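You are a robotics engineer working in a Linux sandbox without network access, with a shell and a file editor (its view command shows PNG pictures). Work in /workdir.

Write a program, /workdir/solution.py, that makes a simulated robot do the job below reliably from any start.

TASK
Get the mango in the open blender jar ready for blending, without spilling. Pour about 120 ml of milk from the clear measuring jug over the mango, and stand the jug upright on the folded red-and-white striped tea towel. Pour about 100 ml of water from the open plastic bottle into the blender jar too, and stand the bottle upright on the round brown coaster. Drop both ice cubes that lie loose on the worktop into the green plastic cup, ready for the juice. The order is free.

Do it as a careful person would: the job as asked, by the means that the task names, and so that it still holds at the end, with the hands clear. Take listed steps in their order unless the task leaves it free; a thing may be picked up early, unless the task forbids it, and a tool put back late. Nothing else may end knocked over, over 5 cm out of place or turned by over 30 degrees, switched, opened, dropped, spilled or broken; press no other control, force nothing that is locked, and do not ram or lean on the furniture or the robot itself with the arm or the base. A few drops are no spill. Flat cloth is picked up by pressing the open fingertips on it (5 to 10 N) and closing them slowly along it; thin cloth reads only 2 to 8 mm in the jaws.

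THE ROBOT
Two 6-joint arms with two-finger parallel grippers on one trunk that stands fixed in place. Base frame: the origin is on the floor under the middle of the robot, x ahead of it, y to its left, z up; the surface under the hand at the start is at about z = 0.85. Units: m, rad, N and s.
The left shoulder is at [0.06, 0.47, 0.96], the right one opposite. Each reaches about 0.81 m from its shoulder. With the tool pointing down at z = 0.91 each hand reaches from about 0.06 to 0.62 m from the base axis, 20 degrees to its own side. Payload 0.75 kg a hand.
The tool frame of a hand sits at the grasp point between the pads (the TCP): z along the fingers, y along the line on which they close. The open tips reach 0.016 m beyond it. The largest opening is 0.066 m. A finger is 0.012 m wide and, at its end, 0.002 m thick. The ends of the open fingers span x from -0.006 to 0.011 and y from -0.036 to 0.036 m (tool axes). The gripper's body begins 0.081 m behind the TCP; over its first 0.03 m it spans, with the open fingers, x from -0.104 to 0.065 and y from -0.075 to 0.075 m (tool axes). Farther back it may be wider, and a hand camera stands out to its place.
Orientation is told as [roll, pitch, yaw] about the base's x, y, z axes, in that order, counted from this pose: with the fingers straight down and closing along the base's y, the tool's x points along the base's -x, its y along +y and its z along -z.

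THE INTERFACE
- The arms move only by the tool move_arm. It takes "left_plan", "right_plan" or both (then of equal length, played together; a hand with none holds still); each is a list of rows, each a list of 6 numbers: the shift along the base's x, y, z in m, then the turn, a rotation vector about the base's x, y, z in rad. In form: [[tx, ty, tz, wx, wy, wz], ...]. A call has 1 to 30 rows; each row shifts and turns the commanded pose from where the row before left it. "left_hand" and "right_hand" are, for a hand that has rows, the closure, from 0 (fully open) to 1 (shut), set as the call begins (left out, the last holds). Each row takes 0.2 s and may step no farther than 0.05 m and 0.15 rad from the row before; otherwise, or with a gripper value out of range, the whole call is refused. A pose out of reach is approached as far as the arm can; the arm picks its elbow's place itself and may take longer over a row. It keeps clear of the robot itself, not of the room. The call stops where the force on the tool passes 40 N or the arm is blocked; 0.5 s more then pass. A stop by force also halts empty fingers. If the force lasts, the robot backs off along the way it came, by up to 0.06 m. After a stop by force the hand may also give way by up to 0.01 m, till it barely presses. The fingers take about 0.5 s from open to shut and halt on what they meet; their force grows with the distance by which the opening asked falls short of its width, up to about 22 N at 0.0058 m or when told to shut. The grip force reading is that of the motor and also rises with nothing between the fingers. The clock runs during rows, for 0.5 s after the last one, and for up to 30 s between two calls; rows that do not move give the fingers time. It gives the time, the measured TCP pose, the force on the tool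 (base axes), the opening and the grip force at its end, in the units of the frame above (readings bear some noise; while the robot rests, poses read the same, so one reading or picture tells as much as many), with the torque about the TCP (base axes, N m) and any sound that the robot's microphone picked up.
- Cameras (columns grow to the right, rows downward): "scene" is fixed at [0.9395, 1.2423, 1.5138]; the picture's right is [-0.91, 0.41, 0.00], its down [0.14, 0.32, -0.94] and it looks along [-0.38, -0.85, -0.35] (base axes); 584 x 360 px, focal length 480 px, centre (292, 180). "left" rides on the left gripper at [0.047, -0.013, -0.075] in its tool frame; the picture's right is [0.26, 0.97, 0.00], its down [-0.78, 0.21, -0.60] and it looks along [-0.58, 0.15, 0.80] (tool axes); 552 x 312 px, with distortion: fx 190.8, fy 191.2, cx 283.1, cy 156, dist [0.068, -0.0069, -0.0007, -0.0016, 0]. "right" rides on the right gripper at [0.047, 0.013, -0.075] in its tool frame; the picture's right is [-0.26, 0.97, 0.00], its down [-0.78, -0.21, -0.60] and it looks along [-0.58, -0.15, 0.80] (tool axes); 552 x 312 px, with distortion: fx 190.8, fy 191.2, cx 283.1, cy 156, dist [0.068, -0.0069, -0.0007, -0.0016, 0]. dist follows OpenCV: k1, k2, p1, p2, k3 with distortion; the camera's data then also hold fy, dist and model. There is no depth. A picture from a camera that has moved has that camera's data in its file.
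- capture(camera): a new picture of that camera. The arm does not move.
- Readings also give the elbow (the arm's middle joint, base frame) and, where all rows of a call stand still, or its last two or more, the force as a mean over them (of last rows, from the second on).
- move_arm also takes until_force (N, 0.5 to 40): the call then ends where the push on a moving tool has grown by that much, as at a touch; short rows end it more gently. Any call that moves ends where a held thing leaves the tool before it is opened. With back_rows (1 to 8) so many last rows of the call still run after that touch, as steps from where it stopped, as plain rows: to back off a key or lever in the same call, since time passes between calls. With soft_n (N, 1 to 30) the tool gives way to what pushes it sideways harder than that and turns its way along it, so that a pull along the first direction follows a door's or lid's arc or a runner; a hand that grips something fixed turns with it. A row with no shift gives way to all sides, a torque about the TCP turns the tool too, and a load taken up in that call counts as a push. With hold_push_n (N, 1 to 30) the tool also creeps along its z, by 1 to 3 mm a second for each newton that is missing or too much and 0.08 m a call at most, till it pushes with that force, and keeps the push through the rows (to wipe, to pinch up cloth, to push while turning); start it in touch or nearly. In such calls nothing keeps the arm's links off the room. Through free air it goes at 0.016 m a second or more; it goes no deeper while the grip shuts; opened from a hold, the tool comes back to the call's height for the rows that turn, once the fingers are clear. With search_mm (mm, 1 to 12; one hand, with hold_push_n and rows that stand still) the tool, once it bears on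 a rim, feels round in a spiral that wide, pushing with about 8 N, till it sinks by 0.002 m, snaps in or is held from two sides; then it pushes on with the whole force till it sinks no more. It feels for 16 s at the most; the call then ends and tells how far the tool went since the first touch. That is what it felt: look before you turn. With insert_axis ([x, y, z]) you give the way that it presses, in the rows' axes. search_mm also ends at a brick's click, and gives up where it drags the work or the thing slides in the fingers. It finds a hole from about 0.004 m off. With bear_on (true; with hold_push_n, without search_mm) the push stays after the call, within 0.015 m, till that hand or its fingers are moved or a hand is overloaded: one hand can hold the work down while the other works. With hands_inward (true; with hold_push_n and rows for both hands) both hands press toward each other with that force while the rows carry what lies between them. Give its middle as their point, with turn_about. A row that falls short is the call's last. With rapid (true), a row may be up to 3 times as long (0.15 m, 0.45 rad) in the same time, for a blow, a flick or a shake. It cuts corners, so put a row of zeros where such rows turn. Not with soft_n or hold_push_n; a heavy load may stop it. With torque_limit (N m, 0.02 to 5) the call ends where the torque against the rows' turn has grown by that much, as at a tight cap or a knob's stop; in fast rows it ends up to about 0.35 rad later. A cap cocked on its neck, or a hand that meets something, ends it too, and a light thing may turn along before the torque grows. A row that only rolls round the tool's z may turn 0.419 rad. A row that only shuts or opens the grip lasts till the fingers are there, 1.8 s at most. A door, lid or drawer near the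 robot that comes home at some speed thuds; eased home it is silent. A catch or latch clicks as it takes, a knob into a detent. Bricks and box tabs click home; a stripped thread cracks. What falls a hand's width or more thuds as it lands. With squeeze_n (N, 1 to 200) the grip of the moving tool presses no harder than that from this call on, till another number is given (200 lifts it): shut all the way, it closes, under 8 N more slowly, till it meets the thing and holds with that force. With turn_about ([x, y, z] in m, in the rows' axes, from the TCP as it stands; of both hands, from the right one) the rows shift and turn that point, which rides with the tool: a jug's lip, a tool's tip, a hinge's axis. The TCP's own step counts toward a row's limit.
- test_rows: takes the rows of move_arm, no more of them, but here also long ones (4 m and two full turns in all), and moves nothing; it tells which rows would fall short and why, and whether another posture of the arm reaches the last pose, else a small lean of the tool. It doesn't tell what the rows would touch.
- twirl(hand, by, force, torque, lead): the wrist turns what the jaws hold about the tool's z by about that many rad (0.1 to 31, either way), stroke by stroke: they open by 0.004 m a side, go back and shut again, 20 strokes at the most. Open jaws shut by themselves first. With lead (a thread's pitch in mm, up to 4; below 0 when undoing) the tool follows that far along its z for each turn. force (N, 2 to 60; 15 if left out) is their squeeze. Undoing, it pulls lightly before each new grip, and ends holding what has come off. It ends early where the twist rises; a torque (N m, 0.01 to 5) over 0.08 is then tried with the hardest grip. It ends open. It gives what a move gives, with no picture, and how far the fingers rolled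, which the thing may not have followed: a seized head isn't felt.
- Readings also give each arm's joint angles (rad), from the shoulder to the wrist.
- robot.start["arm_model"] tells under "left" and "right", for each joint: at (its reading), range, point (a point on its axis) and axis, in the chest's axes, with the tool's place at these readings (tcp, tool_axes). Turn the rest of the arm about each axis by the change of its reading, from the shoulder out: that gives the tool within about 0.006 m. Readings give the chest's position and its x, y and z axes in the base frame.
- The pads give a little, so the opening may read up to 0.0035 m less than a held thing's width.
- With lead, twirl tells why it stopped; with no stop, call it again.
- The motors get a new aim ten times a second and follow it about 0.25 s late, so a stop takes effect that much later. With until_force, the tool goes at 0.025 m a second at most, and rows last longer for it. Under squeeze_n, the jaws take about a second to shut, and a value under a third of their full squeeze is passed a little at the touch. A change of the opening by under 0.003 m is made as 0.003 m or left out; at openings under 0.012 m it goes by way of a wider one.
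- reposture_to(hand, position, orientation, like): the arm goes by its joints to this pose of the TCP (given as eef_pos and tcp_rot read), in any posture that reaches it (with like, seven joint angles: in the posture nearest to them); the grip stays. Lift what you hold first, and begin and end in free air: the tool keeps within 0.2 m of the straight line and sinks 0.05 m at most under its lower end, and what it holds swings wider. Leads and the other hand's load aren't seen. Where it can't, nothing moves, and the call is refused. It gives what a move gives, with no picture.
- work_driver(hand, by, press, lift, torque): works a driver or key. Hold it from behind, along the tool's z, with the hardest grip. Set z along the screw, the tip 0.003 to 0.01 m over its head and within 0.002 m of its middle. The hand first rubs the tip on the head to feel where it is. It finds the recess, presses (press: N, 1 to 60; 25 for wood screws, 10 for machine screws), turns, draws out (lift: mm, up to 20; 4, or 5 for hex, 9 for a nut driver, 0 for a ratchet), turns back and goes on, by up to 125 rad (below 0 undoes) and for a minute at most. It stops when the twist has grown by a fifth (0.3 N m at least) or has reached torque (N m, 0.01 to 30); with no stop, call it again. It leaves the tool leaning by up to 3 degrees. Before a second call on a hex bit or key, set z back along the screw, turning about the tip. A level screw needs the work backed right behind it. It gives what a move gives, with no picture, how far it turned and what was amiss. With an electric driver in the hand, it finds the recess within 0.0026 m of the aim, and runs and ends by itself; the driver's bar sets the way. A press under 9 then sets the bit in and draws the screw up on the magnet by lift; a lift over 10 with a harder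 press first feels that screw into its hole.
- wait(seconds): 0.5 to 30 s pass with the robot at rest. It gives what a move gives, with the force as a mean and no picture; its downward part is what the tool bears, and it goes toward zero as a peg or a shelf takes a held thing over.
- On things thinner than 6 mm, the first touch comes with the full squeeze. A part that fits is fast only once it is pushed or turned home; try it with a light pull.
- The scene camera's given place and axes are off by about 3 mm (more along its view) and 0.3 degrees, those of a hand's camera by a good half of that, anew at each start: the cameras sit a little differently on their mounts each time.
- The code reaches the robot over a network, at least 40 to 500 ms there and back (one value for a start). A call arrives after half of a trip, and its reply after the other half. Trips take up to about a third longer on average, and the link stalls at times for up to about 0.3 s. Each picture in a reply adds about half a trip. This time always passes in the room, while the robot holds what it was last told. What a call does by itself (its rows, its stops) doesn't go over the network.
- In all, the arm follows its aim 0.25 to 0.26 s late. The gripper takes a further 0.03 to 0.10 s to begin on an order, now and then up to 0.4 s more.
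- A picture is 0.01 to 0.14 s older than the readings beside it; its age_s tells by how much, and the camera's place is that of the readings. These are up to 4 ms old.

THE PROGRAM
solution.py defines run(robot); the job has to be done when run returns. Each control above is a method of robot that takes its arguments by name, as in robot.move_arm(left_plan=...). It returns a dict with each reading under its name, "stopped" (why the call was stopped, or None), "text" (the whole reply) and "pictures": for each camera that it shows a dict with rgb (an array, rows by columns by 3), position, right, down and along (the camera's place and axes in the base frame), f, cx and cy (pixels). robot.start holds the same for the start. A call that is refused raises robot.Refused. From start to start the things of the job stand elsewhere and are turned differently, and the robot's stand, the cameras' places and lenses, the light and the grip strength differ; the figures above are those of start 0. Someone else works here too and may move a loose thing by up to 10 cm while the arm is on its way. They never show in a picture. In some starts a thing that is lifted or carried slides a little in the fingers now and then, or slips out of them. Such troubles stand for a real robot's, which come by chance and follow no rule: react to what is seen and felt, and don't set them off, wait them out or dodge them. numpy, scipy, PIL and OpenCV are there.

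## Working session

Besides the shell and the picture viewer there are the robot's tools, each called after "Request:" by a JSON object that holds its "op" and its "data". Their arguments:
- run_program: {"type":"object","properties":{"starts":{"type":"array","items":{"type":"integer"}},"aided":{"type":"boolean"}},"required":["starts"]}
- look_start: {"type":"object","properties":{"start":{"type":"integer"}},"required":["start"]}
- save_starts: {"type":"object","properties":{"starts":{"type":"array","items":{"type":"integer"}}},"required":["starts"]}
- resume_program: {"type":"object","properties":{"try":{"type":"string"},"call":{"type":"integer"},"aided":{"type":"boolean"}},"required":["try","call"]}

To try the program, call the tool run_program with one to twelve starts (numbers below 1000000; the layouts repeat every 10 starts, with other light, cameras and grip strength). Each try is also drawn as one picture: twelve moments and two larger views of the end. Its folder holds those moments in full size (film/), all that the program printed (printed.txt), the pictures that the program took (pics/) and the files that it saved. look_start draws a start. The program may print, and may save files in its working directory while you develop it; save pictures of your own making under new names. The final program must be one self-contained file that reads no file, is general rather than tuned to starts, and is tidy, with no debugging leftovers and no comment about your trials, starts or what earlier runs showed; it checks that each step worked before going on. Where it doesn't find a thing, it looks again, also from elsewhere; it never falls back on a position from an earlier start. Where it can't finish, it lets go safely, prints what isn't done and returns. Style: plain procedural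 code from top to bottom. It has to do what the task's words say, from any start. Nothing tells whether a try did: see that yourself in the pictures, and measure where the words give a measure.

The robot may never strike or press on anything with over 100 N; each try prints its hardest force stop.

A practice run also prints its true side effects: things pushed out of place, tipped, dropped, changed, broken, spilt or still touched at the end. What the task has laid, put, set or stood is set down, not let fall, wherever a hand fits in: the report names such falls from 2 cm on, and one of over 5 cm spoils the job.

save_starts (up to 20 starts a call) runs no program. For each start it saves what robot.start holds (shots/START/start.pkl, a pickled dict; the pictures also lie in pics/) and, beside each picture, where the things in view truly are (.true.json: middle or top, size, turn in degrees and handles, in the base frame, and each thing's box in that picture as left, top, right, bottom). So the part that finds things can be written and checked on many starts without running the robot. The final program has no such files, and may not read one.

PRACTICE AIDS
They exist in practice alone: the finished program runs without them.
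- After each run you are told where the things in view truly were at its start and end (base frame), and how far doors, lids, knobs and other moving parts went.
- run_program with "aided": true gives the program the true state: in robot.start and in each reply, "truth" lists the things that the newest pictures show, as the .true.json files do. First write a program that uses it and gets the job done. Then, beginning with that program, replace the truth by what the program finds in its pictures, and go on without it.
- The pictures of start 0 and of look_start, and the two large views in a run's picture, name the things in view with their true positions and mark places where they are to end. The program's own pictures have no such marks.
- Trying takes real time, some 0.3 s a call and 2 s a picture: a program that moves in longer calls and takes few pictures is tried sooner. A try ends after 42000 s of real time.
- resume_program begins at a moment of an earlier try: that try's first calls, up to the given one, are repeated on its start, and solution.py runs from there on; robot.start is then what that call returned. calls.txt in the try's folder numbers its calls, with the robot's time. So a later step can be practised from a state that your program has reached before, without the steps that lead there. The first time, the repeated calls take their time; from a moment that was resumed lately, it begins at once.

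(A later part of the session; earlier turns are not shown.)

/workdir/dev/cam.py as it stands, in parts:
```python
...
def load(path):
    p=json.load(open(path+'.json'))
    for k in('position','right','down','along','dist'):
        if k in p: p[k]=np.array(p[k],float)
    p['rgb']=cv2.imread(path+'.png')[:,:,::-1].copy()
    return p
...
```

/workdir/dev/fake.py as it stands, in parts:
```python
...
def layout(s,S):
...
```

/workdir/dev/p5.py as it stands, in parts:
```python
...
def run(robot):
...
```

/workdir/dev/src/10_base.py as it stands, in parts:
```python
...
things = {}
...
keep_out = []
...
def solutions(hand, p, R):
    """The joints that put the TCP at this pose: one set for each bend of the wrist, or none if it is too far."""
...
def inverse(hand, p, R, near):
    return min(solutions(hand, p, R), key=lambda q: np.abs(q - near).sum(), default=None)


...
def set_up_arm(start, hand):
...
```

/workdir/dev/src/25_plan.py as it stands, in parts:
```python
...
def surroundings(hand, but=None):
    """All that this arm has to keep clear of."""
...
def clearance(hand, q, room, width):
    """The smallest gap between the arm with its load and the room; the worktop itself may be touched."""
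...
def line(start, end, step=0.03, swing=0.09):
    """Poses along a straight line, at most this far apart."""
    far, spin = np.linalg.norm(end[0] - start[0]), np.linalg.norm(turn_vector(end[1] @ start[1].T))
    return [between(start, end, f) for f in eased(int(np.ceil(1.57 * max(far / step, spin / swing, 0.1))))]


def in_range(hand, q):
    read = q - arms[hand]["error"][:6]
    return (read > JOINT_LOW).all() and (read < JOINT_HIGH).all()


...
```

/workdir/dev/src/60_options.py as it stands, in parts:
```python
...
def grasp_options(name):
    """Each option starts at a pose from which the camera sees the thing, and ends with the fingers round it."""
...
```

```bash
cd /workdir/dev/src; cat 70_skills.py 90_main.py; cat ../fake.py ../lib.py ../mk.sh ../devcal_extra.py ../t_see.py ../cache.py
```

```text
# ---------------------------------------------------------------- looking round

# Poses of the left hand (position and roll, pitch, yaw) that show the worktop from all sides; the right mirrors them.
SURVEY = [(0.24, 0.40, 1.14, 0.0, 0.1, -0.7), (0.40, 0.44, 1.15, -0.25, -0.1, -1.4), (0.50, 0.30, 1.14, 0.3, -0.35, -0.6),
          (0.32, 0.28, 1.22, -0.35, -0.1, 0.2), (0.19, 0.22, 1.13, 0.3, -0.05, -0.5), (0.34, 0.12, 1.14, 0.0, -0.25, -1.3),
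          (0.21, 0.08, 1.20, -0.25, -0.15, -0.5), (0.25, -0.05, 1.14, -0.45, -0.2, -0.3)]
# Corners of the crowded parts of the worktop, counted from the jar: both sides, behind it, and along the wall.
CROWDED = np.array([[[-0.25, -1, 0], [1, -0.45, 0.05]], [[0.02, -1, 0], [1, -0.42, 0.13]],
                    [[0.075, -0.01, 0], [1, 1, 0.16]], [[0.31, -1, 0], [1, 1, 0.3]]])


def sweep(robot, shift):
    """Takes pictures with both hands from well above all that stands on the worktop."""
    views = []
    for hand in arms:
        go_home(robot, hand)
    for hand in arms:
        home, mirror = tool_pose(hand), -SIDE[hand]
        for x, y, z, roll, pitch, yaw in SURVEY:
            move(robot, hand, (np.array([x, mirror * y, z]) + shift, from_rpy([mirror * roll, pitch, mirror * yaw])), 0.045, 0.14, rest=2)
            views.append(look(robot, hand))
        move(robot, hand, home, 0.045, 0.14)
    return views


def survey(robot):
    """Calibrates the arms and finds the things of the job, with a second round of pictures if one is missing."""
    views = [make_view(robot.start["pictures"][hand], hand) for hand in arms]
    for shift in ([0, 0, 0], [0.03, 0, 0.05]):
        views += sweep(robot, np.array(shift))
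        calibrate(views)
        things.clear()
        for name in ("jar", "cup", "coaster", "towel", "bottle", "jug"):
            fits = search(views, name, np.array([0.47, 0, TABLE]), (0.3, 0.6), 2)
            if fits and fits[0]["score"] > 0.6 * CONVINCING[name]:
                things[name] = fits[0]
        if "jar" in things:
            things["jar"]["heading"] = -np.pi / 2
            keep_out[:] = things["jar"]["at"] + CROWDED
            note_ice(views, 2)
        if "jug" in things:
            things["jug"]["heading"] = spout_heading(views, things["jug"]["at"])[0]
        if len(things) == 8:
            break


def note_ice(views, count):
    """Notes up to so many ice cubes in front of the jar, in place of those known so far."""
    for name in [name for name in things if kind_of(name) == "ice"]:
        del things[name]
    fits = search(views, "ice", things["jar"]["at"] - [0.1, 0, 0], (0.2, 0.4), 8)
    for found in fits:
        cubes = [thing["at"] for name, thing in things.items() if kind_of(name) == "ice"]
        if len(cubes) < count and found["score"] > 0.04 and all(np.linalg.norm(found["at"] - at) > 0.02 for at in cubes):
            things[f"ice cube {len(cubes) + 1}"] = found


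def go_home(robot, hand):
    goal = arms[hand]["home"] + arms[hand]["error"][:6]
    if np.abs(true_joints(hand) - goal).max() > 0.1:
        travel(robot, hand, [{"path": [goal]}], "its rest")


def locate(robot, hand, name):
    """Looks at a thing afresh, from more sides where one view leaves a doubt."""
    views = []
    for _ in range(4):
        options = viewing_options(hand, name, surroundings(hand, name), views)
        travel(robot, hand, choose(hand, options, surroundings(hand), OPEN, 0.03), f"a view of the {name}")
        views.append(look(robot, hand))
        if recognise(views[-3:], name):
            return
    raise Trouble(f"the {name} isn't found")


def rise(robot, hand):
    """Takes the hand straight up, as far as the arm can and the room lets it."""
    (p, R), room = tool_pose(hand), surroundings(hand)
    for height in (0.15, 0.1, 0.05):
        if choose(hand, [{"cost": 0, "poses": [(p, R), (p + height * UP, R)]}], room, arms[hand]["width"], 0):
            return move(robot, hand, (p + height * UP, R))


# ---------------------------------------------------------------- taking and putting down

# For each kind of thing: the opening on the way in, the squeeze, and the least and greatest width of a good hold.
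HOLDS = {"bottle": (OPEN, 200, 0.044, 0.064), "jug": (0.038, 200, 0.004, 0.014), "ice": (0.046, 11, 0.017, 0.029)}


def is_holding(hand, name):
    return HOLDS[kind_of(name)][2] < arms[hand]["width"] < HOLDS[kind_of(name)][3]


def check_hold(robot, hand):
    name = arms[hand]["load"]["name"]
    if not is_holding(hand, name):
        arms[hand]["load"] = None
        raise Trouble(f"the {name} slipped from the fingers")


def pass_through(robot, hand, poses):
    for pose in poses:
        move(robot, hand, pose, 0.015)
        settle(robot, hand, pose)


def grasps(hand, name):
    return choose(hand, grasp_options(name), surroundings(hand, name), HOLDS[kind_of(name)][0])


def pick_up(robot, hand, name):
    opening, squeeze = HOLDS[kind_of(name)][:2]
    for _ in range(4):
        locate(robot, hand, name)
        planned, way = things[name]["at"], travel(robot, hand, grasps(hand, name), f"the {name}")
        view = look(robot, hand)
        if not is_in_place(view, name):
            recognise([view], name)
            rise(robot, hand)
            continue
        poses = [(p + things[name]["at"] - planned, R) for p, R in way["poses"]]
        grip(robot, hand, opening, rows=1)
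        pass_through(robot, hand, poses[1:])
        grip(robot, hand, 0, rows=6, squeeze_n=squeeze)
        if is_holding(hand, name):
            set_load(hand, name, things[name]["at"], rot_z(things[name]["heading"]))
            p, R = tool_pose(hand)
            pass_through(robot, hand, [(p + 0.04 * UP, R)])
            return check_hold(robot, hand)
        grip(robot, hand, opening)
        pass_through(robot, hand, poses[1::-1])
        grip(robot, hand, OPEN)
    raise Trouble(f"the {name} can't be grasped")


def lower_to_touch(robot, hand, pose):
    """Lowers the load toward this pose in short steps, till something bears it."""
    move(robot, hand, (pose[0] + 0.04 * UP, pose[1]), 0.01)
    heights, pushes = [tool_pose(hand)[0][2]], []
    while heights[-1] > pose[0][2] - 0.03 and len(heights) < 25:
        reply = note(robot.move_arm(**{hand + "_plan": [[0, 0, -0.004, 0, 0, 0], [0.0] * 6]}))
        heights.append(tool_pose(hand)[0][2])
        pushes.append(reply[hand + "_force"][2])
        if len(pushes) > 2:
            last, both = heights[-2] - heights[-1], heights[-3] - heights[-1]
            if both < 0.003 or last < 0.002 and pushes[-1] > np.median(pushes) + 5:
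                return True
    return False


def set_down(robot, hand, way):
    """Stands the held vessel below where it hovers, lets go and draws the hand away."""
    load = arms[hand]["load"]
    settle(robot, hand, way["poses"][0])
    check_hold(robot, hand)
    if not lower_to_touch(robot, hand, way["poses"][1]):
        pass_through(robot, hand, way["poses"][:1])
        raise Trouble(f"nothing bears the {load['name']}")
    grip(robot, hand, HOLDS[load["name"]][0])
    p, R = tool_pose(hand)
    things[load["name"]].update(at=way["foot"], heading=heading_of(R @ load["axes"][:, 0]))
    arms[hand]["load"] = None
    for point, _ in way["poses"][2:]:
        move(robot, hand, (point + p - way["poses"][1][0], R), 0.012)
    grip(robot, hand, OPEN)


def stand_on(robot, hand, mat):
    """Stands the held vessel on the middle of a mat, which the other hand watches."""
    watcher, load = OTHER[hand], arms[hand]["load"]
    for _ in range(4):
        planned = things[mat]["at"]
        ways = choose(hand, standing_options(load, planned + HEIGHT[mat] * UP), surroundings(hand), load["width"])
        way = travel(robot, hand, ways, f"the {mat}")
        room = surroundings(watcher)
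        options = viewing_options(watcher, mat, room, dips=(25, 35, 45, 60))
        travel(robot, watcher, choose(watcher, options, room, OPEN, 0.04), f"a view of the {mat}")
        view = look(robot, watcher)
        if is_in_place(view, mat):
            return set_down(robot, hand, way)
        if not recognise([view], mat):
            go_home(robot, watcher)
    raise Trouble(f"the {mat} isn't found")


def drop_in_cup(robot, hand):
    load = arms[hand]["load"]
    for _ in range(4):
        planned = things["cup"]["at"]
        way = travel(robot, hand, choose(hand, dropping_options(load), surroundings(hand, "cup"), load["width"]), "the cup")
        check_hold(robot, hand)
        view = look(robot, hand)
        if is_in_place(view, "cup"):
            poses = [(p + things["cup"]["at"] - planned, R) for p, R in way["poses"]]
            pass_through(robot, hand, poses[1:])
            grip(robot, hand, 0.034)
            arms[hand]["load"] = None
            del things[load["name"]]
            move(robot, hand, (poses[1][0] + 0.03 * UP, poses[1][1]))
            return grip(robot, hand, OPEN)
        if not recognise([view], "cup"):
            rise(robot, hand)
            view = look(robot, hand)
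            recognise([view], "cup")
    raise Trouble("the cup isn't found")


# ---------------------------------------------------------------- pouring

# For each vessel, in degrees: a tilt at which nothing runs yet, the steepest, the longest step; and the ml per degree.
TILTS = {"bottle": (68, 102, 2.0, 22), "jug": (46, 88, 3.5, 13)}


def get_ready_to_pour(robot, hand):
    """Brings the vessel beside the jar and the other hand to where it sees the level; gives the way to pour."""
    watcher, load = OTHER[hand], arms[hand]["load"]
    for _ in range(3):
        go_home(robot, watcher)
        for way in choose(hand, pouring_options(load), surroundings(hand), load["width"]):
            room = surroundings(watcher)
            room["balls"] = np.vstack([arm_balls(hand, q, load["width"])[0] for q in way["path"][::2]])
            places = choose(watcher, watching_options(watcher, room), room, OPEN, 0.02)
            if places and find_route(hand, way["path"][0]):
                break
        else:
            raise Trouble(f"there is no room to pour from the {load['name']}")
        travel(robot, hand, [way], "the jar")
        travel(robot, watcher, places, "a view of the jar")
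        check_hold(robot, hand)
        if is_in_place(look(robot, watcher), "jar"):
            return way
        locate(robot, watcher, "jar")
    raise Trouble("the jar isn't found")


def tip(robot, hand, way, start, end, pace, rest=1):
    """Tips the vessel from one tilt to another, by about pace degrees a row."""
    tilts = np.radians(start + (end - start) * eased(int(abs(end - start) / pace) + 2))
    follow(robot, hand, [pouring_pose(arms[hand]["load"], way["heading"], way["twist"], t) for t in tilts], rest)


def pour(robot, hand, job):
    """Pours what is still missing of the job's amount, and keeps count in the job."""
    way, watcher = get_ready_to_pour(robot, hand), OTHER[hand]
    tilt, steepest, longest, ml_per_degree = TILTS[job["vessel"]]
    zero = jar_content(look(robot, watcher)) - job["poured"]
    now = 10
    try:
        while job["poured"] < job["amount"] - 6 and tilt < steepest:
            tip(robot, hand, way, now, tilt, 2.2)
            now, then = tilt, 0.0
            while tilt < steepest:
                view = look(robot, watcher)
                amount = jar_content(view) - zero
                rate = max(amount - job["poured"], 0) / (view["time"] - then)
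                job["poured"], then = amount, view["time"]
                if amount + 1.8 * rate > job["amount"]:
                    break
                tilt += np.clip(0.55 * (job["amount"] + 8 - amount - 4 * rate) / ml_per_degree, 0, longest)
                tip(robot, hand, way, now, tilt, 0.7, rest=3)
                now = tilt
            tip(robot, hand, way, now, tilt - 9, 3, rest=8)
            now = tilt - 9
            job["poured"] = jar_content(look(robot, watcher)) - zero
    finally:
        tip(robot, hand, way, now, 10, 2.5)
    job["poured"] = jar_content(look(robot, watcher)) - zero
    job["emptied"] = tilt >= steepest
    go_home(robot, watcher)


# ---------------------------------------------------------------- the job

def is_poured(job):
    return job["poured"] > job["amount"] - 8 or job["emptied"]


def serve(robot, job):
    """Pours from one vessel and stands it on its mat."""
    hand, vessel, mat = job["hand"], job["vessel"], job["mat"]
    if not arms[hand]["load"]:
        pick_up(robot, hand, vessel)
    if not is_poured(job):
        pour(robot, hand, job)
    stand_on(robot, hand, mat)
    go_home(robot, OTHER[hand])
    locate(robot, hand, vessel)
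    if np.linalg.norm((things[vessel]["at"] - things[mat]["at"])[:2]) > FOOT[mat] - FOOT[vessel]:
        raise Trouble(f"the {vessel} stands off the middle of the {mat}")
    job["stood"] = True
    go_home(robot, hand)


def fetch_ice(robot, name):
    costs = {hand: min([way["cost"] for way in grasps(hand, name)], default=99) for hand in arms}
    hand = min(costs, key=costs.get)
    go_home(robot, OTHER[hand])
    pick_up(robot, hand, name)
    drop_in_cup(robot, hand)


def run(robot):
    for hand in arms:
        set_up_arm(robot.start, hand)
    jobs = [{"vessel": "bottle", "hand": "left", "amount": 100, "mat": "coaster"},
            {"vessel": "jug", "hand": "right", "amount": 120, "mat": "towel"}]
    for job in jobs:
        job.update(poured=0.0, emptied=False, stood=False)
    survey(robot)
    for job in jobs:
        for _ in range(3):
            try:
                serve(robot, job)
                break
            except Trouble as trouble:
                print(trouble)
        print(job)
    for name in [name for name in things if kind_of(name) == "ice"]:
        try:
            fetch_ice(robot, name)
        except Trouble as trouble:
            print(trouble)
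    for hand in arms:
        go_home(robot, hand)
"""Offline planning check: fake robot + fake perception. usage: fake.py first last  (>=10: random layouts)"""
import sys,pickle,time,numpy as np,glob,types,io,contextlib
def layout(s,S):
    T=pickle.load(open('/workdir/dev/layouts.pkl','rb'))[1][s%10];exec(open('/workdir/dev/devcal_extra.py').read().split('def show')[0],S.__dict__)
    th=S.from_truth(T)
    for k,t in enumerate(S.ice_truth(T)): th[f'ice cube {k+1}']=t
    if s>=10:
        r=np.random.default_rng(s);jar=th['jar']['at']
        box=dict(jug=(-.2,-.12,-.3,-.2),cup=(-.22,-.12,-.09,.0),bottle=(-.2,-.02,.12,.3),coaster=(-.15,-.05,.26,.42),towel=(.05,.16,-.29,-.22));box['ice cube 1']=box['ice cube 2']=(-.24,-.05,-.07,.2)
        rad=dict(jug=.06,cup=.036,bottle=.032,coaster=.05,towel=.1,jar=.062,ice=.016)
        while True:
            for k,b in box.items(): th[k]=dict(at=jar+[r.uniform(b[0],b[1]),r.uniform(b[2],b[3]),0],heading=r.uniform(-3.14,3.14))
            P=[(t['at'],rad[k.split()[0]],k) for k,t in th.items()]+[(th['jug']['at']-.085*S.level(th['jug']['heading']),.02,'jug'),(jar+[0,-.09,0],.02,'jar')]
            if all(np.linalg.norm(a[0]-b[0])>a[1]+b[1]+.02 for a in P for b in P if a[2]!=b[2]): break
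    return th
def trial(s,verbose=False):
    S=types.ModuleType('s')
    for f in sorted(glob.glob('/workdir/dev/src/*.py')): exec(compile(open(f).read(),f,'exec'),S.__dict__)
    th=layout(s,S)
    class Fake:
        class Refused(Exception):pass
        def __init__(s_):
            s_.start=pickle.load(open(f'/workdir/shots/{s%10}/start.pkl','rb'));s_.r=dict(s_.start);s_.q={h:S.read_joints(s_.r,h) for h in S.arms};s_.rows=s_.hops=s_.pics=0;s_.cmd={}
        def move_arm(s_,**k):
            for h in S.arms:
                p,R=S.forward(h,s_.q[h])[:2]
                if h+'_hand' in k:
                    p_=min((n for n in S.things if n.split()[0] in S.HOLDS),key=lambda n:np.linalg.norm(S.things[n]['at']+(.08 if 'ice' not in n else 0)*S.UP-(.0965*S.level(S.things[n]['heading']) if n=='jug' else 0)-p))
                    s_.r[h+'_grip_width']=max(.066*(1-k[h+'_hand']),dict(jug=.009,bottle=.054).get(p_,.022))
                pl=k.get(h+'_plan',[]);assert len(pl)<=30
                for row in pl:
                    assert np.linalg.norm(row[:3])<=.05 and np.linalg.norm(row[3:])<=.15,row
                    L=S.arms[h]['load']
                    if L and len(pl)==2 and row[2]==-.004 and (p+R@L['foot'])[2]<.862: continue
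                    p=p+row[:3];R=S.turn(row[3:])@R;s_.q[h]=S.inverse(h,p,R,s_.q[h]);s_.rows+=1
                s_.r[h+'_joint angles']=np.insert(s_.q[h],2,0)
            s_.r['stopped']=None;s_.r['time_s']+=1;return dict(s_.r)
        def reposture_to(s_,hand,position,orientation,like):
            s_.q[hand]=np.delete(like,2);s_.r[hand+'_joint angles']=like;s_.hops+=1;return dict(s_.r)
        def wait(s_,seconds): return dict(s_.r)
    f=Fake();peak={}
    def look(robot,h):
        f.pics+=1;f.r['time_s']+=1;R,t=S.camera_pose(h,S.arms[h]['q'],S.arms[h]['error']);return dict(R=R,t=t,time=f.r['time_s'],hand=h)
    def content(v):
        h=S.OTHER[v['hand']];L=S.arms[h]['load'];t=np.degrees(np.arccos((S.tool_pose(h)[1]@L['axes'])[2,2]));peak[h]=max(peak.get(h,0),(t-85)*22 if h=='left' else (t-67)*12);return sum(peak.values())
    def survey(robot):
        if s==0:S.sweep(robot,np.zeros(3));S.sweep(robot,np.array([.03,0,.05]))
        S.things.update({k:dict(t) for k,t in th.items()});S.keep_out[:]=th['jar']['at']+S.CROWDED
    S.look,S.jar_content,S.survey=look,content,survey;S.is_in_place=S.recognise=lambda *a:True
    tv=S.travel
    def travel(robot,h,options,purpose):
        n=f.hops;o=tv(robot,h,options,purpose)
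        if verbose: sys.stderr.write('  %s -> %s hops %d cost %.2f gap %.3f q %s\n'%(h,purpose,f.hops-n,o.get('cost',0),o.get('gap',0),o['path'][0].round(1)))
        return o
    S.travel=travel
    t0=time.time();o=io.StringIO()
    with contextlib.redirect_stdout(o): S.run(f)
    msgs=list(dict.fromkeys(l for l in o.getvalue().splitlines() if not l.startswith(('{','Poured','Done'))))
    j=th['jug'];return f"{s} jug {(j['at']-th['jar']['at'])[:2].round(2)} handle {np.degrees(S.wrap(j['heading']+np.pi)):.0f} hops {f.hops} pics {f.pics} t {time.time()-t0:.0f} {msgs or ''}",bool(msgs)
if __name__=='__main__':
    a=int(sys.argv[1])
    if len(sys.argv)==2: print(trial(a,True)[0])
    else:
        from multiprocessing import Pool
        with Pool(2) as P: R=P.map(trial,range(a,int(sys.argv[2])),1)
        for l,bad in R:
            if bad or len(R)<=10:print(l)
        print(sum(b for _,b in R),'of',len(R),'had trouble')
import glob,pickle,sys,time
sys.path.insert(0,"/workdir/dev")
for f in sorted(glob.glob('/workdir/dev/src/*.py')): exec(compile(open(f).read(),f,'exec'))
from tools_sheet import sheet
np.set_printoptions(suppress=True,linewidth=200,precision=4)
def load_survey(path):
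    D=pickle.load(open(path,'rb'))
    for h in arms: arms[h].clear(); set_up_arm(D['start'],h)
    views=[];T={}
    for l in D['log']:
        arms[l['h']]['q']=read_joints(l['r'],l['h']);views.append(make_view(l['pic'],l['h']))
        for t in l['truth'] or []: T[(t['name'],tuple(t['centre']))]=t
    return D,views,list(T.values())
def truth(T,n): return [t for t in T if t['name']==n]
def ortho(v,o,a,b,ra,rb,mm=4,grid=10):
    s=np.arange(ra[0],ra[1],1/mm);t=np.arange(rb[1],rb[0],-1/mm)
    P=np.array(o)+s[None,:,None]*.001*np.array(a)+t[:,None,None]*.001*np.array(b)
    u=project(v,P).astype(np.float32);im=cv2.remap(v['rgb'],u[...,0],u[...,1],cv2.INTER_CUBIC).copy()
    if grid:
      for x in range(-300,300,grid):
        for y in range(-300,300,grid):
            if ra[0]<=x<ra[1] and rb[0]<y<=rb[1]:
                c=(int((x-ra[0])*mm),int((rb[1]-y)*mm));cv2.circle(im,c,2 if x%50==0 and y%50==0 else 1,(255,0,255),-1)
                if x==(ra[0]//grid+1)*grid and y%20==0: cv2.putText(im,str(y),c,0,.4,(200,0,0))
                if y==(rb[0]//grid+1)*grid and x%20==0: cv2.putText(im,str(x),c,0,.4,(200,0,0))
    return im
def unwrap(v,c,rad,zs,angs):
    """rows: heights zs (top first), columns: angles from the direction toward the camera"""
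    a0=np.arctan2(*(v['t']-c)[[1,0]]);A=a0+np.radians(angs)[None];Z=np.asarray(zs)[:,None];r=rad(Z)
    P=np.stack([c[0]+r*np.cos(A),c[1]+r*np.sin(A),c[2]+Z+0*A],-1)
    u=project(v,P).astype(np.float32);return cv2.remap(v['rgb'],u[...,0],u[...,1],cv2.INTER_CUBIC)
#!/bin/bash
# mk.sh probe.py : dev program = src parts (without the main) + dev helpers + probe
cd /workdir/dev; cat $(ls src/*.py | grep -v 90_) devcal.py devcal_extra.py $1 > ../solution.py; python3 -m py_compile ../solution.py
NAMES={'jug':'measuring jug','jar':'blender jar','towel':'folded tea towel','bottle':'water bottle','coaster':'coaster','cup':'plastic cup'}
def from_truth(T):
    out={}
    for k,n in NAMES.items():
        for t in T:
            if t['name']==n and t['tilt']<3 and t['foot_top_z'][0]<.87:
                a=np.radians(t['yaw']);at=np.array([*t['centre'][:2],t['foot_top_z'][0]])
                if k=='jug': a+=np.pi;at=at+.0145*level(a)
                if k=='jar': at=at-.026*level(a)
                out[k]={'at':at,'heading':a}
    return out
def ice_truth(T): return [{'at':np.array([*t['centre'][:2],TABLE]),'heading':np.radians(t['yaw'])} for t in T if t['name']=='ice cube']
def show(r,n,h,tag):
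    t=tr(r,NAMES.get(n,'ice cube'));p,R=tool_pose(h)
    t=sorted(t,key=lambda a:np.linalg.norm(a['centre']-p))[:1]
    print(r['time_s'],tag,[(a['centre'],a['yaw'],a['tilt'],np.round(R.T@(a['centre']-p)*1000,0)) for a in t],'w',r.get(h+'_grip_width'),'gf',r.get(h+'_grip_force'),'F',r.get(h+'_force'),r['stopped'] or '')
def clutter_gaps(c):
    return np.where((c[:,0]>.55)&((c[:,1]<-.36)|(c[:,1]>.08)),c[:,2]-1.0,1)
exec(open('/workdir/dev/lib.py').read())
exec(open('/workdir/dev/devcal_extra.py').read())
S=pickle.load(open('/workdir/dev/surveys.pkl','rb'))
kinds=sys.argv[1:] or list(LOOKS)
for k in kinds:
  t0=time.time();print(k)
  for s in S:
    arms.update(S[s]['arms']);V=S[s]['views'];th=from_truth(S[s]['T'])
    F=search(V,k,count=6 if k=='ice' else 3);T=ice_truth(S[s]['T']) if k=='ice' else [th[k]]
    o=''
    for f in F:
        t=min(T,key=lambda t:np.linalg.norm(t['at']-f['at']));e=(f['at']-t['at'])[:2]*1000
        o+=(' %.2f(%.1f,%.1f'%(f['score'],*e)+(',%.0f°)'%(np.degrees(wrap(4*(f['heading']-t['heading'])))/4) if k in('ice','towel') else ')')) if np.linalg.norm(e)<20 else ' %.2f[%.2f,%.2f]'%(f['score'],*f['at'][:2])
    print('  ',s,o)
  print('   time',(time.time()-t0)/len(S))
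exec(open('/workdir/dev/lib.py').read())
exec(open('/workdir/dev/devcal_extra.py').read())
out={}
for s in range(10):
    D,views,T=load_survey(f'/workdir/runs/004_start{s}/cal.pkl')
    c=np.array(truth(T,'coaster')[0]['centre'])
    def known_heights(views,points,seen): return np.where((np.linalg.norm(points[:,:2]-c[:2],axis=1)<.05)&(abs(points[:,2]-.856)<.03),.856,np.nan)
    t0=time.time();calibrate(views);print(s,time.time()-t0)
    out[s]=dict(views=views,T=T,arms={h:dict(arms[h]) for h in arms},scene=make_view(D['start']['pictures']['scene']))
pickle.dump(out,open('/workdir/dev/surveys.pkl','wb'))
```

View /workdir/start0/pics/000_scene.png

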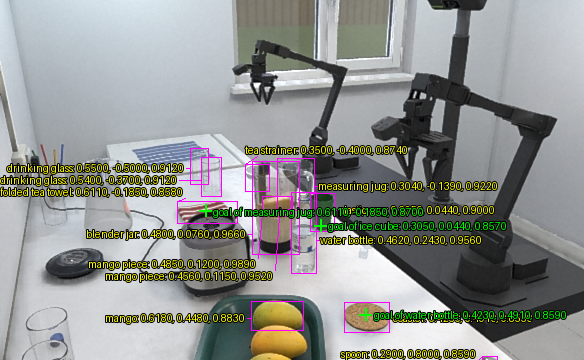

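```bash
cd /workdir/dev; export OMP_NUM_THREADS=1 OPENBLAS_NUM_THREADS=1
python3 - <<'E'
import re
s=open('fake.py').read()
s=s.replace("""    with contextlib.redirect_stdout(o): S.run(f)
""","""    with contextlib.redirect_stdout(o):
        try: S.run(f)
        except Exception as e:
            import traceback;print('CRASH',repr(e),[(x.name,x.lineno) for x in traceback.extract_tb(e.__traceback__)][1:])
""")
open('fake.py','w').write(s)
E
time python3 fake.py 0 10
```

```text
0 jug [-0.17 -0.26] handle 98 hops 0 pics 17 t 0 ['CRASH Trouble("the left arm can\'t reach that far") [(\'run\', 38), (\'survey\', 47), (\'sweep\', 20), (\'move\', 58), (\'follow\', 46)]']
1 jug [-0.2  -0.31] handle 84 hops 47 pics 56 t 3 
2 jug [-0.15 -0.25] handle 158 hops 50 pics 56 t 2 
3 jug [-0.17 -0.22] handle -31 hops 36 pics 48 t 3 ['the left arm finds no safe way to a view of the towel', 'the right arm finds no safe way to its rest', "CRASH Trouble('the right arm finds no safe way to its rest') [('run', 53), ('go_home', 61), ('travel', 52), ('travel', 39)]"]
4 jug [-0.17 -0.25] handle 97 hops 48 pics 56 t 2 
5 jug [-0.14 -0.26] handle -40 hops 49 pics 54 t 2 ['the left arm finds no safe way to the ice cube 1']
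6 jug [-0.15 -0.21] handle 173 hops 30 pics 48 t 3 ['the left arm finds no safe way to a view of the towel', 'the right arm finds no safe way to its rest', "CRASH Trouble('the right arm finds no safe way to its rest') [('run', 53), ('go_home', 61), ('travel', 52), ('travel', 39)]"]
7 jug [-0.17 -0.28] handle 130 hops 34 pics 35 t 1 ['the right arm finds no safe way to the jug']
8 jug [-0.18 -0.3 ] handle -9 hops 31 pics 48 t 4 ['the left arm finds no safe way to a view of the towel', 'the right arm finds no safe way to its rest', "CRASH Trouble('the right arm finds no safe way to its rest') [('run', 53), ('go_home', 61), ('travel', 52), ('travel', 39)]"]
9 jug [-0.14 -0.29] handle 124 hops 55 pics 56 t 2 
6 of 10 had trouble
real	0m12.174s
user	0m23.467s
sys	0m0.079s
```

```bash
cd /workdir/dev; export OMP_NUM_THREADS=1 OPENBLAS_NUM_THREADS=1
cat > /tmp/d1.py <<'E'
import sys;sys.path.insert(0,'/workdir/dev')
import fake,types,glob,pickle,numpy as np
np.set_printoptions(suppress=True,linewidth=200,precision=3)
def mk(s):
    S=types.ModuleType('s')
    for f in sorted(glob.glob('/workdir/dev/src/*.py')): exec(compile(open(f).read(),f,'exec'),S.__dict__)
    th=fake.layout(s,S);st=pickle.load(open(f'/workdir/shots/{s%10}/start.pkl','rb'))
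    for h in S.arms:S.set_up_arm(st,h)
    S.things.update(th);S.keep_out[:]=th['jar']['at']+S.CROWDED
    return S
if __name__=='__main__':
  for s in range(10):
    S=mk(s);print(s,{k:(t['at'][:2].round(2).tolist(),round(np.degrees(t['heading']))) for k,t in S.things.items()})
  S=mk(7)
  for o in S.grasp_options('jug'):
    print(round(o['cost'],2),[[q.round(1) for q in S.solutions('right',*p) if S.in_range('right',q)] for p in o['poses']])
E
python3 /tmp/d1.py
```

```text
0 {'jug': ([0.31, -0.15], 278), 'jar': ([0.48, 0.1], -90), 'towel': ([0.61, -0.18], 92), 'bottle': ([0.46, 0.24], 5), 'coaster': ([0.42, 0.49], 80), 'cup': ([0.3, 0.04], 18), 'ice cube 1': ([0.28, 0.26], 46), 'ice cube 2': ([0.25, 0.22], 179)}
1 {'jug': ([0.28, -0.26], 264), 'jar': ([0.48, 0.05], -90), 'towel': ([0.63, -0.24], -174), 'bottle': ([0.37, 0.2], -117), 'coaster': ([0.35, 0.36], 163), 'cup': ([0.26, 0.03], -3), 'ice cube 1': ([0.24, 0.13], -175), 'ice cube 2': ([0.35, 0.08], -110)}
2 {'jug': ([0.33, -0.25], 338), 'jar': ([0.48, 0.0], -90), 'towel': ([0.56, -0.23], 100), 'bottle': ([0.42, 0.17], 18), 'coaster': ([0.33, 0.36], -72), 'cup': ([0.35, -0.07], 172), 'ice cube 1': ([0.28, 0.18], -127), 'ice cube 2': ([0.24, 0.09], -111)}
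3 {'jug': ([0.31, -0.17], 149), 'jar': ([0.48, 0.05], -90), 'towel': ([0.64, -0.23], -28), 'bottle': ([0.41, 0.21], 171), 'coaster': ([0.4, 0.35], -44), 'cup': ([0.26, 0.0], 11), 'ice cube 1': ([0.43, 0.14], -104), 'ice cube 2': ([0.29, 0.09], -15)}
4 {'jug': ([0.36, -0.25], 277), 'jar': ([0.53, 0.0], -90), 'towel': ([0.58, -0.26], 158), 'bottle': ([0.45, 0.19], 44), 'coaster': ([0.38, 0.35], 87), 'cup': ([0.33, -0.06], 106), 'ice cube 1': ([0.29, 0.19], 111), 'ice cube 2': ([0.3, 0.1], 175)}
5 {'jug': ([0.34, -0.26], 140), 'jar': ([0.48, 0.0], -90), 'towel': ([0.64, -0.22], 90), 'bottle': ([0.4, 0.13], 179), 'coaster': ([0.38, 0.29], 97), 'cup': ([0.27, -0.09], 55), 'ice cube 1': ([0.38, -0.04], 164), 'ice cube 2': ([0.25, 0.07], 10)}
6 {'jug': ([0.38, -0.16], 353), 'jar': ([0.53, 0.05], -90), 'towel': ([0.69, -0.24], 175), 'bottle': ([0.36, 0.32], 171), 'coaster': ([0.47, 0.32], -90), 'cup': ([0.34, 0.03], -77), 'ice cube 1': ([0.32, 0.21], -107), 'ice cube 2': ([0.4, 0.21], 173)}
7 {'jug': ([0.36, -0.23], 310), 'jar': ([0.53, 0.05], -90), 'towel': ([0.66, -0.21], 98), 'bottle': ([0.34, 0.22], -136), 'coaster': ([0.41, 0.4], 92), 'cup': ([0.39, -0.02], -178), 'ice cube 1': ([0.36, 0.08], 13), 'ice cube 2': ([0.32, -0.02], -1)}
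8 {'jug': ([0.3, -0.34], 171), 'jar': ([0.48, -0.05], -90), 'towel': ([0.61, -0.32], -159), 'bottle': ([0.39, 0.16], 136), 'coaster': ([0.41, 0.34], -21), 'cup': ([0.32, -0.08], -109), 'ice cube 1': ([0.28, 0.08], 59), 'ice cube 2': ([0.27, 0.13], 179)}
9 {'jug': ([0.34, -0.23], 304), 'jar': ([0.48, 0.05], -90), 'towel': ([0.57, -0.24], -94), 'bottle': ([0.28, 0.34], -97), 'coaster': ([0.42, 0.38], 173), 'cup': ([0.29, 0.02], 137), 'ice cube 1': ([0.35, 0.25], 176), 'ice cube 2': ([0.38, 0.2], 45)}
0.1 [[], [], []]
0.35 [[], [], []]
0.0 [[], [], []]
0.25 [[], [], []]
0.1 [[], [], []]
0.35 [[], [], []]
0.2 [[], [], []]
0.45 [[], [], []]
0.1 [[array([ 1.1, -0.4,  2.4, -0.5,  0.6,  0.8]), array([ 1.1, -0.4,  2.4,  2.6, -0.6, -2.4])], [array([ 1.3, -0.2,  2.8, -2.3,  0.9,  2.7]), array([ 1.3, -0.2,  2.8,  0.8, -0.9, -0.4])], [array([ 1.1,  0.1,  2.6, -2.6,  0.9,  2.9]), array([ 1.1,  0.1,  2.6,  0.5, -0.9, -0.2])]]
0.35 [[array([ 1.1, -0.4,  2.3, -0.5,  0.6,  0.7]), array([ 1.1, -0.4,  2.3,  2.6, -0.6, -2.4])], [array([ 1.2, -0.1,  2.8, -2.4,  0.9,  2.8]), array([ 1.2, -0.1,  2.8,  0.7, -0.9, -0.3])], [array([ 1.1,  0.1,  2.6, -2.6,  0.9,  2.9]), array([ 1.1,  0.1,  2.6,  0.5, -0.9, -0.2])]]
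0.0 [[array([ 1.1, -0.4,  2.4, -0.5,  0.6,  0.7]), array([ 1.1, -0.4,  2.4,  2.7, -0.6, -2.4])], [array([ 1.3, -0.3,  2.8, -2.2,  0.7,  2.6]), array([ 1.3, -0.3,  2.8,  0.9, -0.7, -0.6])], [array([ 1.1, -0. ,  2.6, -2.5,  0.7,  2.8]), array([ 1.1, -0. ,  2.6,  0.6, -0.7, -0.3])]]
0.25 [[array([ 1.1, -0.4,  2.3, -0.5,  0.6,  0.7]), array([ 1.1, -0.4,  2.3,  2.7, -0.6, -2.4])], [array([ 1.2, -0.2,  2.7, -2.3,  0.7,  2.7]), array([ 1.2, -0.2,  2.7,  0.8, -0.7, -0.5])], [array([ 1.1, -0. ,  2.6, -2.5,  0.7,  2.8]), array([ 1.1, -0. ,  2.6,  0.6, -0.7, -0.3])]]
0.1 [[array([ 1.1, -0.4,  2.3, -0.5,  0.7,  0.7]), array([ 1.1, -0.4,  2.3,  2.7, -0.7, -2.4])], [array([ 1.3, -0.4,  2.7, -2. ,  0.6,  2.3]), array([ 1.3, -0.4,  2.7,  1.1, -0.6, -0.8])], [array([ 1.1, -0. ,  2.6, -2.4,  0.6,  2.7]), array([ 1.1, -0. ,  2.6,  0.7, -0.6, -0.4])]]
0.35 [[array([ 1.1, -0.4,  2.3, -0.5,  0.6,  0.7]), array([ 1.1, -0.4,  2.3,  2.7, -0.6, -2.4])], [array([ 1.2, -0.3,  2.7, -2.2,  0.6,  2.5]), array([ 1.2, -0.3,  2.7,  1. , -0.6, -0.7])], [array([ 1.1, -0. ,  2.6, -2.4,  0.6,  2.7]), array([ 1.1, -0. ,  2.6,  0.7, -0.6, -0.4])]]
0.2 [[array([ 1.1, -0.4,  2.3, -0.4,  0.7,  0.7]), array([ 1.1, -0.4,  2.3,  2.7, -0.7, -2.4])], [array([ 1.2, -0.4,  2.6, -1.7,  0.5,  2. ]), array([ 1.2, -0.4,  2.6,  1.4, -0.5, -1.1])], [array([ 1.1, -0.1,  2.5, -2.3,  0.4,  2.5]), array([ 1.1, -0.1,  2.5,  0.9, -0.4, -0.6])]]
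0.45 [[array([ 1.1, -0.4,  2.3, -0.5,  0.6,  0.7]), array([ 1.1, -0.4,  2.3,  2.7, -0.6, -2.5])], [array([ 1.2, -0.3,  2.6, -1.9,  0.4,  2.2]), array([ 1.2, -0.3,  2.6,  1.2, -0.4, -0.9])], [array([ 1.1, -0.1,  2.5, -2.3,  0.4,  2.5]), array([ 1.1, -0.1,  2.5,  0.9, -0.4, -0.6])]]
```

```bash
cd /workdir/dev; export OMP_NUM_THREADS=1 OPENBLAS_NUM_THREADS=1
cat > /tmp/d2.py <<'E'
from d1 import *
S=mk(7);room=S.surroundings('right','jug')
for o in S.grasp_options('jug')[8:]:
    poses=[p for a,b in zip(o['poses'],o['poses'][1:]) for p in S.line(a,b,.04,.2)]
    for q in S.solutions('right',*o['poses'][0]):
        P=[q]
        for p in poses:P.append(S.inverse('right',*p,P[-1]))
        P=np.array(P);print(np.abs(np.diff(P,axis=0)).max().round(2),np.abs(P[:,4]).min().round(2),np.array([S.clearance('right',q,room,.038) for q in P]))
E
cd /tmp; python3 d2.py; ls /workdir/runs/015_start7 /workdir/runs/015_start7/pics; cat /workdir/dev/p5.py
```

```text
0.79 0.45 [0.158 0.154 0.141 0.097 0.065 0.054 0.065 0.068 0.063]
0.79 0.45 [0.158 0.154 0.141 0.097 0.065 0.054 0.065 0.068 0.063]
0.87 0.38 [0.154 0.15  0.14  0.108 0.078 0.069 0.07  0.063]
0.87 0.38 [0.154 0.15  0.14  0.108 0.078 0.069 0.07  0.063]
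0.71 0.46 [0.162 0.158 0.149 0.114 0.083 0.072 0.08  0.078 0.071]
0.71 0.46 [0.162 0.158 0.149 0.114 0.083 0.072 0.08  0.078 0.071]
0.81 0.39 [0.158 0.155 0.145 0.119 0.093 0.083 0.08  0.071]
0.81 0.39 [0.158 0.155 0.145 0.119 0.093 0.083 0.08  0.071]
0.71 0.45 [0.167 0.161 0.147 0.108 0.092 0.098 0.088 0.08 ]
0.71 0.45 [0.167 0.161 0.147 0.108 0.092 0.098 0.088 0.08 ]
0.78 0.38 [0.161 0.157 0.142 0.113 0.1   0.09  0.08 ]
0.78 0.38 [0.161 0.157 0.142 0.113 0.1   0.09  0.08 ]
0.69 0.43 [0.171 0.163 0.138 0.114 0.116 0.097 0.088]
0.69 0.43 [0.171 0.163 0.138 0.114 0.116 0.097 0.088]
0.84 0.37 [0.16  0.157 0.131 0.113 0.1   0.088]
0.84 0.37 [0.16  0.157 0.131 0.113 0.1   0.088]
/workdir/runs/015_start7:
calls.txt
film
film.png
log.pkl
pics
printed.txt
solution.py

/workdir/runs/015_start7/pics:
000_left.json
000_left.png
000_right.json
000_right.png
000_scene.json
000_scene.png
005_left.json
005_left.png
011_left.json
011_left.png
015_left.json
015_left.png
018_left.json
018_left.png
027_right.json
027_right.png
028_left.json
028_left.png
034_right.json
034_right.png
038_right.json
038_right.png
042_right.json
042_right.png
046_right.json
046_right.png
050_right.json
050_right.png
054_right.json
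054_right.png
058_right.json
058_right.png
062_right.json
062_right.png
066_right.json
066_right.png
070_right.json
070_right.png
074_right.json
074_right.png
078_right.json
078_right.png
081_right.json
081_right.png
085_right.json
085_right.png
089_right.json
089_right.png
092_right.json
092_right.png
096_right.json
096_right.png
099_right.json
099_right.png
101_right.json
101_right.png
102_left.json
102_left.png
119_left.json
119_left.png
134_left.json
134_left.png
144_right.json
144_right.png
147_right.json
147_right.png
151_right.json
151_right.png
153_right.json
153_right.png
160_left.json
160_left.png
161_right.json
161_right.png
166_left.json
166_left.png
169_left.json
169_left.png
173_left.json
173_left.png
176_left.json
176_left.png
179_left.json
179_left.png
183_left.json
183_left.png
186_left.json
186_left.png
190_left.json
190_left.png
193_left.json
193_left.png
196_left.json
196_left.png
200_left.json
200_left.png
203_left.json
203_left.png
206_left.json
206_left.png
210_left.json
210_left.png
213_left.json
213_left.png
216_left.json
216_left.png
219_left.json
219_left.png
221_left.json
221_left.png
222_right.json
222_right.png
237_right.json
237_right.png
251_right.json
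251_right.png
263_left.json
263_left.png
266_left.json
266_left.png
269_left.json
269_left.png
271_left.json
271_left.png
278_left.json
278_left.png
285_left.json
285_left.png
293_left.json
293_left.png
296_left.json
296_left.png
299_left.json
299_left.png
301_left.json
301_left.png
306_left.json
306_left.png
312_left.json
312_left.png
def pick(robot,h,name,width,**kw):
    o=travel(robot,h,choose(h,grasp_options(name),surroundings(h,name),width),'grasp')
    print(name,'grasp',o['cost'],o['gap'],o['path'][-1])
    grip(robot,h,width,rows=1);settle(robot,h,o['poses'][0]);snap(robot,h,'pre '+name)
    for pose in o['poses'][1:]:
        move(robot,h,pose,0.015);settle(robot,h,pose)
    snap(robot,h,'at '+name);show(robot.wait(seconds=.5),name,h,'at')
    show(grip(robot,h,0,rows=6,**kw),name,h,'grip')
    snap(robot,h,'grip '+name)
    set_load(h,name,things[name]['at'],rot_z(things[name]['heading']))
    p,R=tool_pose(h);show(move(robot,h,(p+.05*UP,R),0.012),name,h,'lift');snap(robot,h,'lift '+name)
def pour(robot,h,tilts):
    load=arms[h]['load'];w=OTHER[h];name=load['name']
    for o in choose(h,pouring_options(load),surroundings(h),arms[h]['width']):
        room=surroundings(w);room['balls']=np.vstack([arm_balls(h,q,arms[h]['width'])[0] for q in o['path'][::2]])
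        views=choose(w,watching_options(w,room),room,OPEN,0.02)
        if views:break
    print('pour',np.degrees([o['heading'],o['twist']]),o['cost'],o['gap'],o['path'][0],o['path'][-1])
    v=travel(robot,w,views,'watch');print('watch',v['cost'],v['gap'],v['poses'][0][0],v['path'][0])
    travel(robot,h,[o],'pour');snap(robot,w,'pour0');snap(robot,h,'held '+name)
    at=lambda t:pouring_pose(load,o['heading'],o['twist'],np.radians(t))
    show(follow(robot,h,[at(10+(tilts[0]-10)*f) for f in eased(28)]),name,h,'tilt')
    for t in tilts:
        move(robot,h,at(t),0.004,0.012);r=robot.wait(seconds=2.5);show(r,name,h,f'{t} {np.degrees(np.arccos((tool_pose(h)[1]@load["axes"])[2,2])):.2f}');snap(robot,w,f'{name} {t}')
    robot.wait(seconds=4);snap(robot,w,f'{name} late')
    show(follow(robot,h,[at(t+(10-t)*f) for f in eased(24)]),name,h,'back');snap(robot,w,'pour1');snap(robot,h,'held '+name)
    home(robot,w)
def home(robot,h): travel(robot,h,[{'path':[arms[h]['home']+arms[h]['error'][:6]]}],'home')
def place(robot,h,target,top,width):
    load=arms[h]['load'];name=load['name'];foot=things[target]['at']*[1,1,0]+(TABLE+top)*UP
    o=travel(robot,h,choose(h,standing_options(load,foot),surroundings(h),arms[h]['width']),'place');print('place',o['cost'],o['gap'],o['path'][0])
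    settle(robot,h,o['poses'][0]);snap(robot,h,'over '+target);p,R=o['poses'][1]
    move(robot,h,(p+.02*UP,R),.01)
    for k in range(9):
        r=note(robot.move_arm(**{h+'_plan':[[0,0,-.004,0,0,0],[0]*6]}));show(r,name,h,f'down {(tool_pose(h)[0]-p)[2]*1000:.1f}')
    show(grip(robot,h,width),name,h,'open');p,R=tool_pose(h)
    things[name]={'at':foot,'heading':heading_of((R@load['axes'])[:,0])};arms[h]['load']=None
    show(move(robot,h,(p-.06*R[:,2],R),.012),name,h,'away');snap(robot,h,'placed '+name)
def run(robot):
    s=dev_start(robot);things.update(from_truth(DEV_T[s]))
    for k,t in enumerate(ice_truth(DEV_T[s])): things[f'ice {k}']=t
    pick(robot,'left','bottle',OPEN)
    pour(robot,'left',np.arange(83,99.1,1))
    place(robot,'left','coaster',.006,OPEN);home(robot,'left')
    pick(robot,'right','jug',.038)
    pour(robot,'right',np.arange(56,86.1,2))
    place(robot,'right','towel',.01,.038);grip(robot,'right',OPEN);home(robot,'right')
    for n in('ice 0','ice 1'):
        h='left';pick(robot,h,n,.045,squeeze_n=10)
        o=travel(robot,h,choose(h,dropping_options(arms[h]['load']),surroundings(h,'cup'),.023),'drop');print('drop',o['cost'],o['gap'])
        settle(robot,h,o['poses'][0]);snap(robot,h,'over cup');move(robot,h,o['poses'][1],.012);settle(robot,h,o['poses'][1]);show(robot.wait(seconds=.5),n,h,'in')
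        show(grip(robot,h,.034),n,h,'open');arms[h]['load']=None;del things[n];move(robot,h,o['poses'][0]);snap(robot,h,'dropped')
    home(robot,'left')
```

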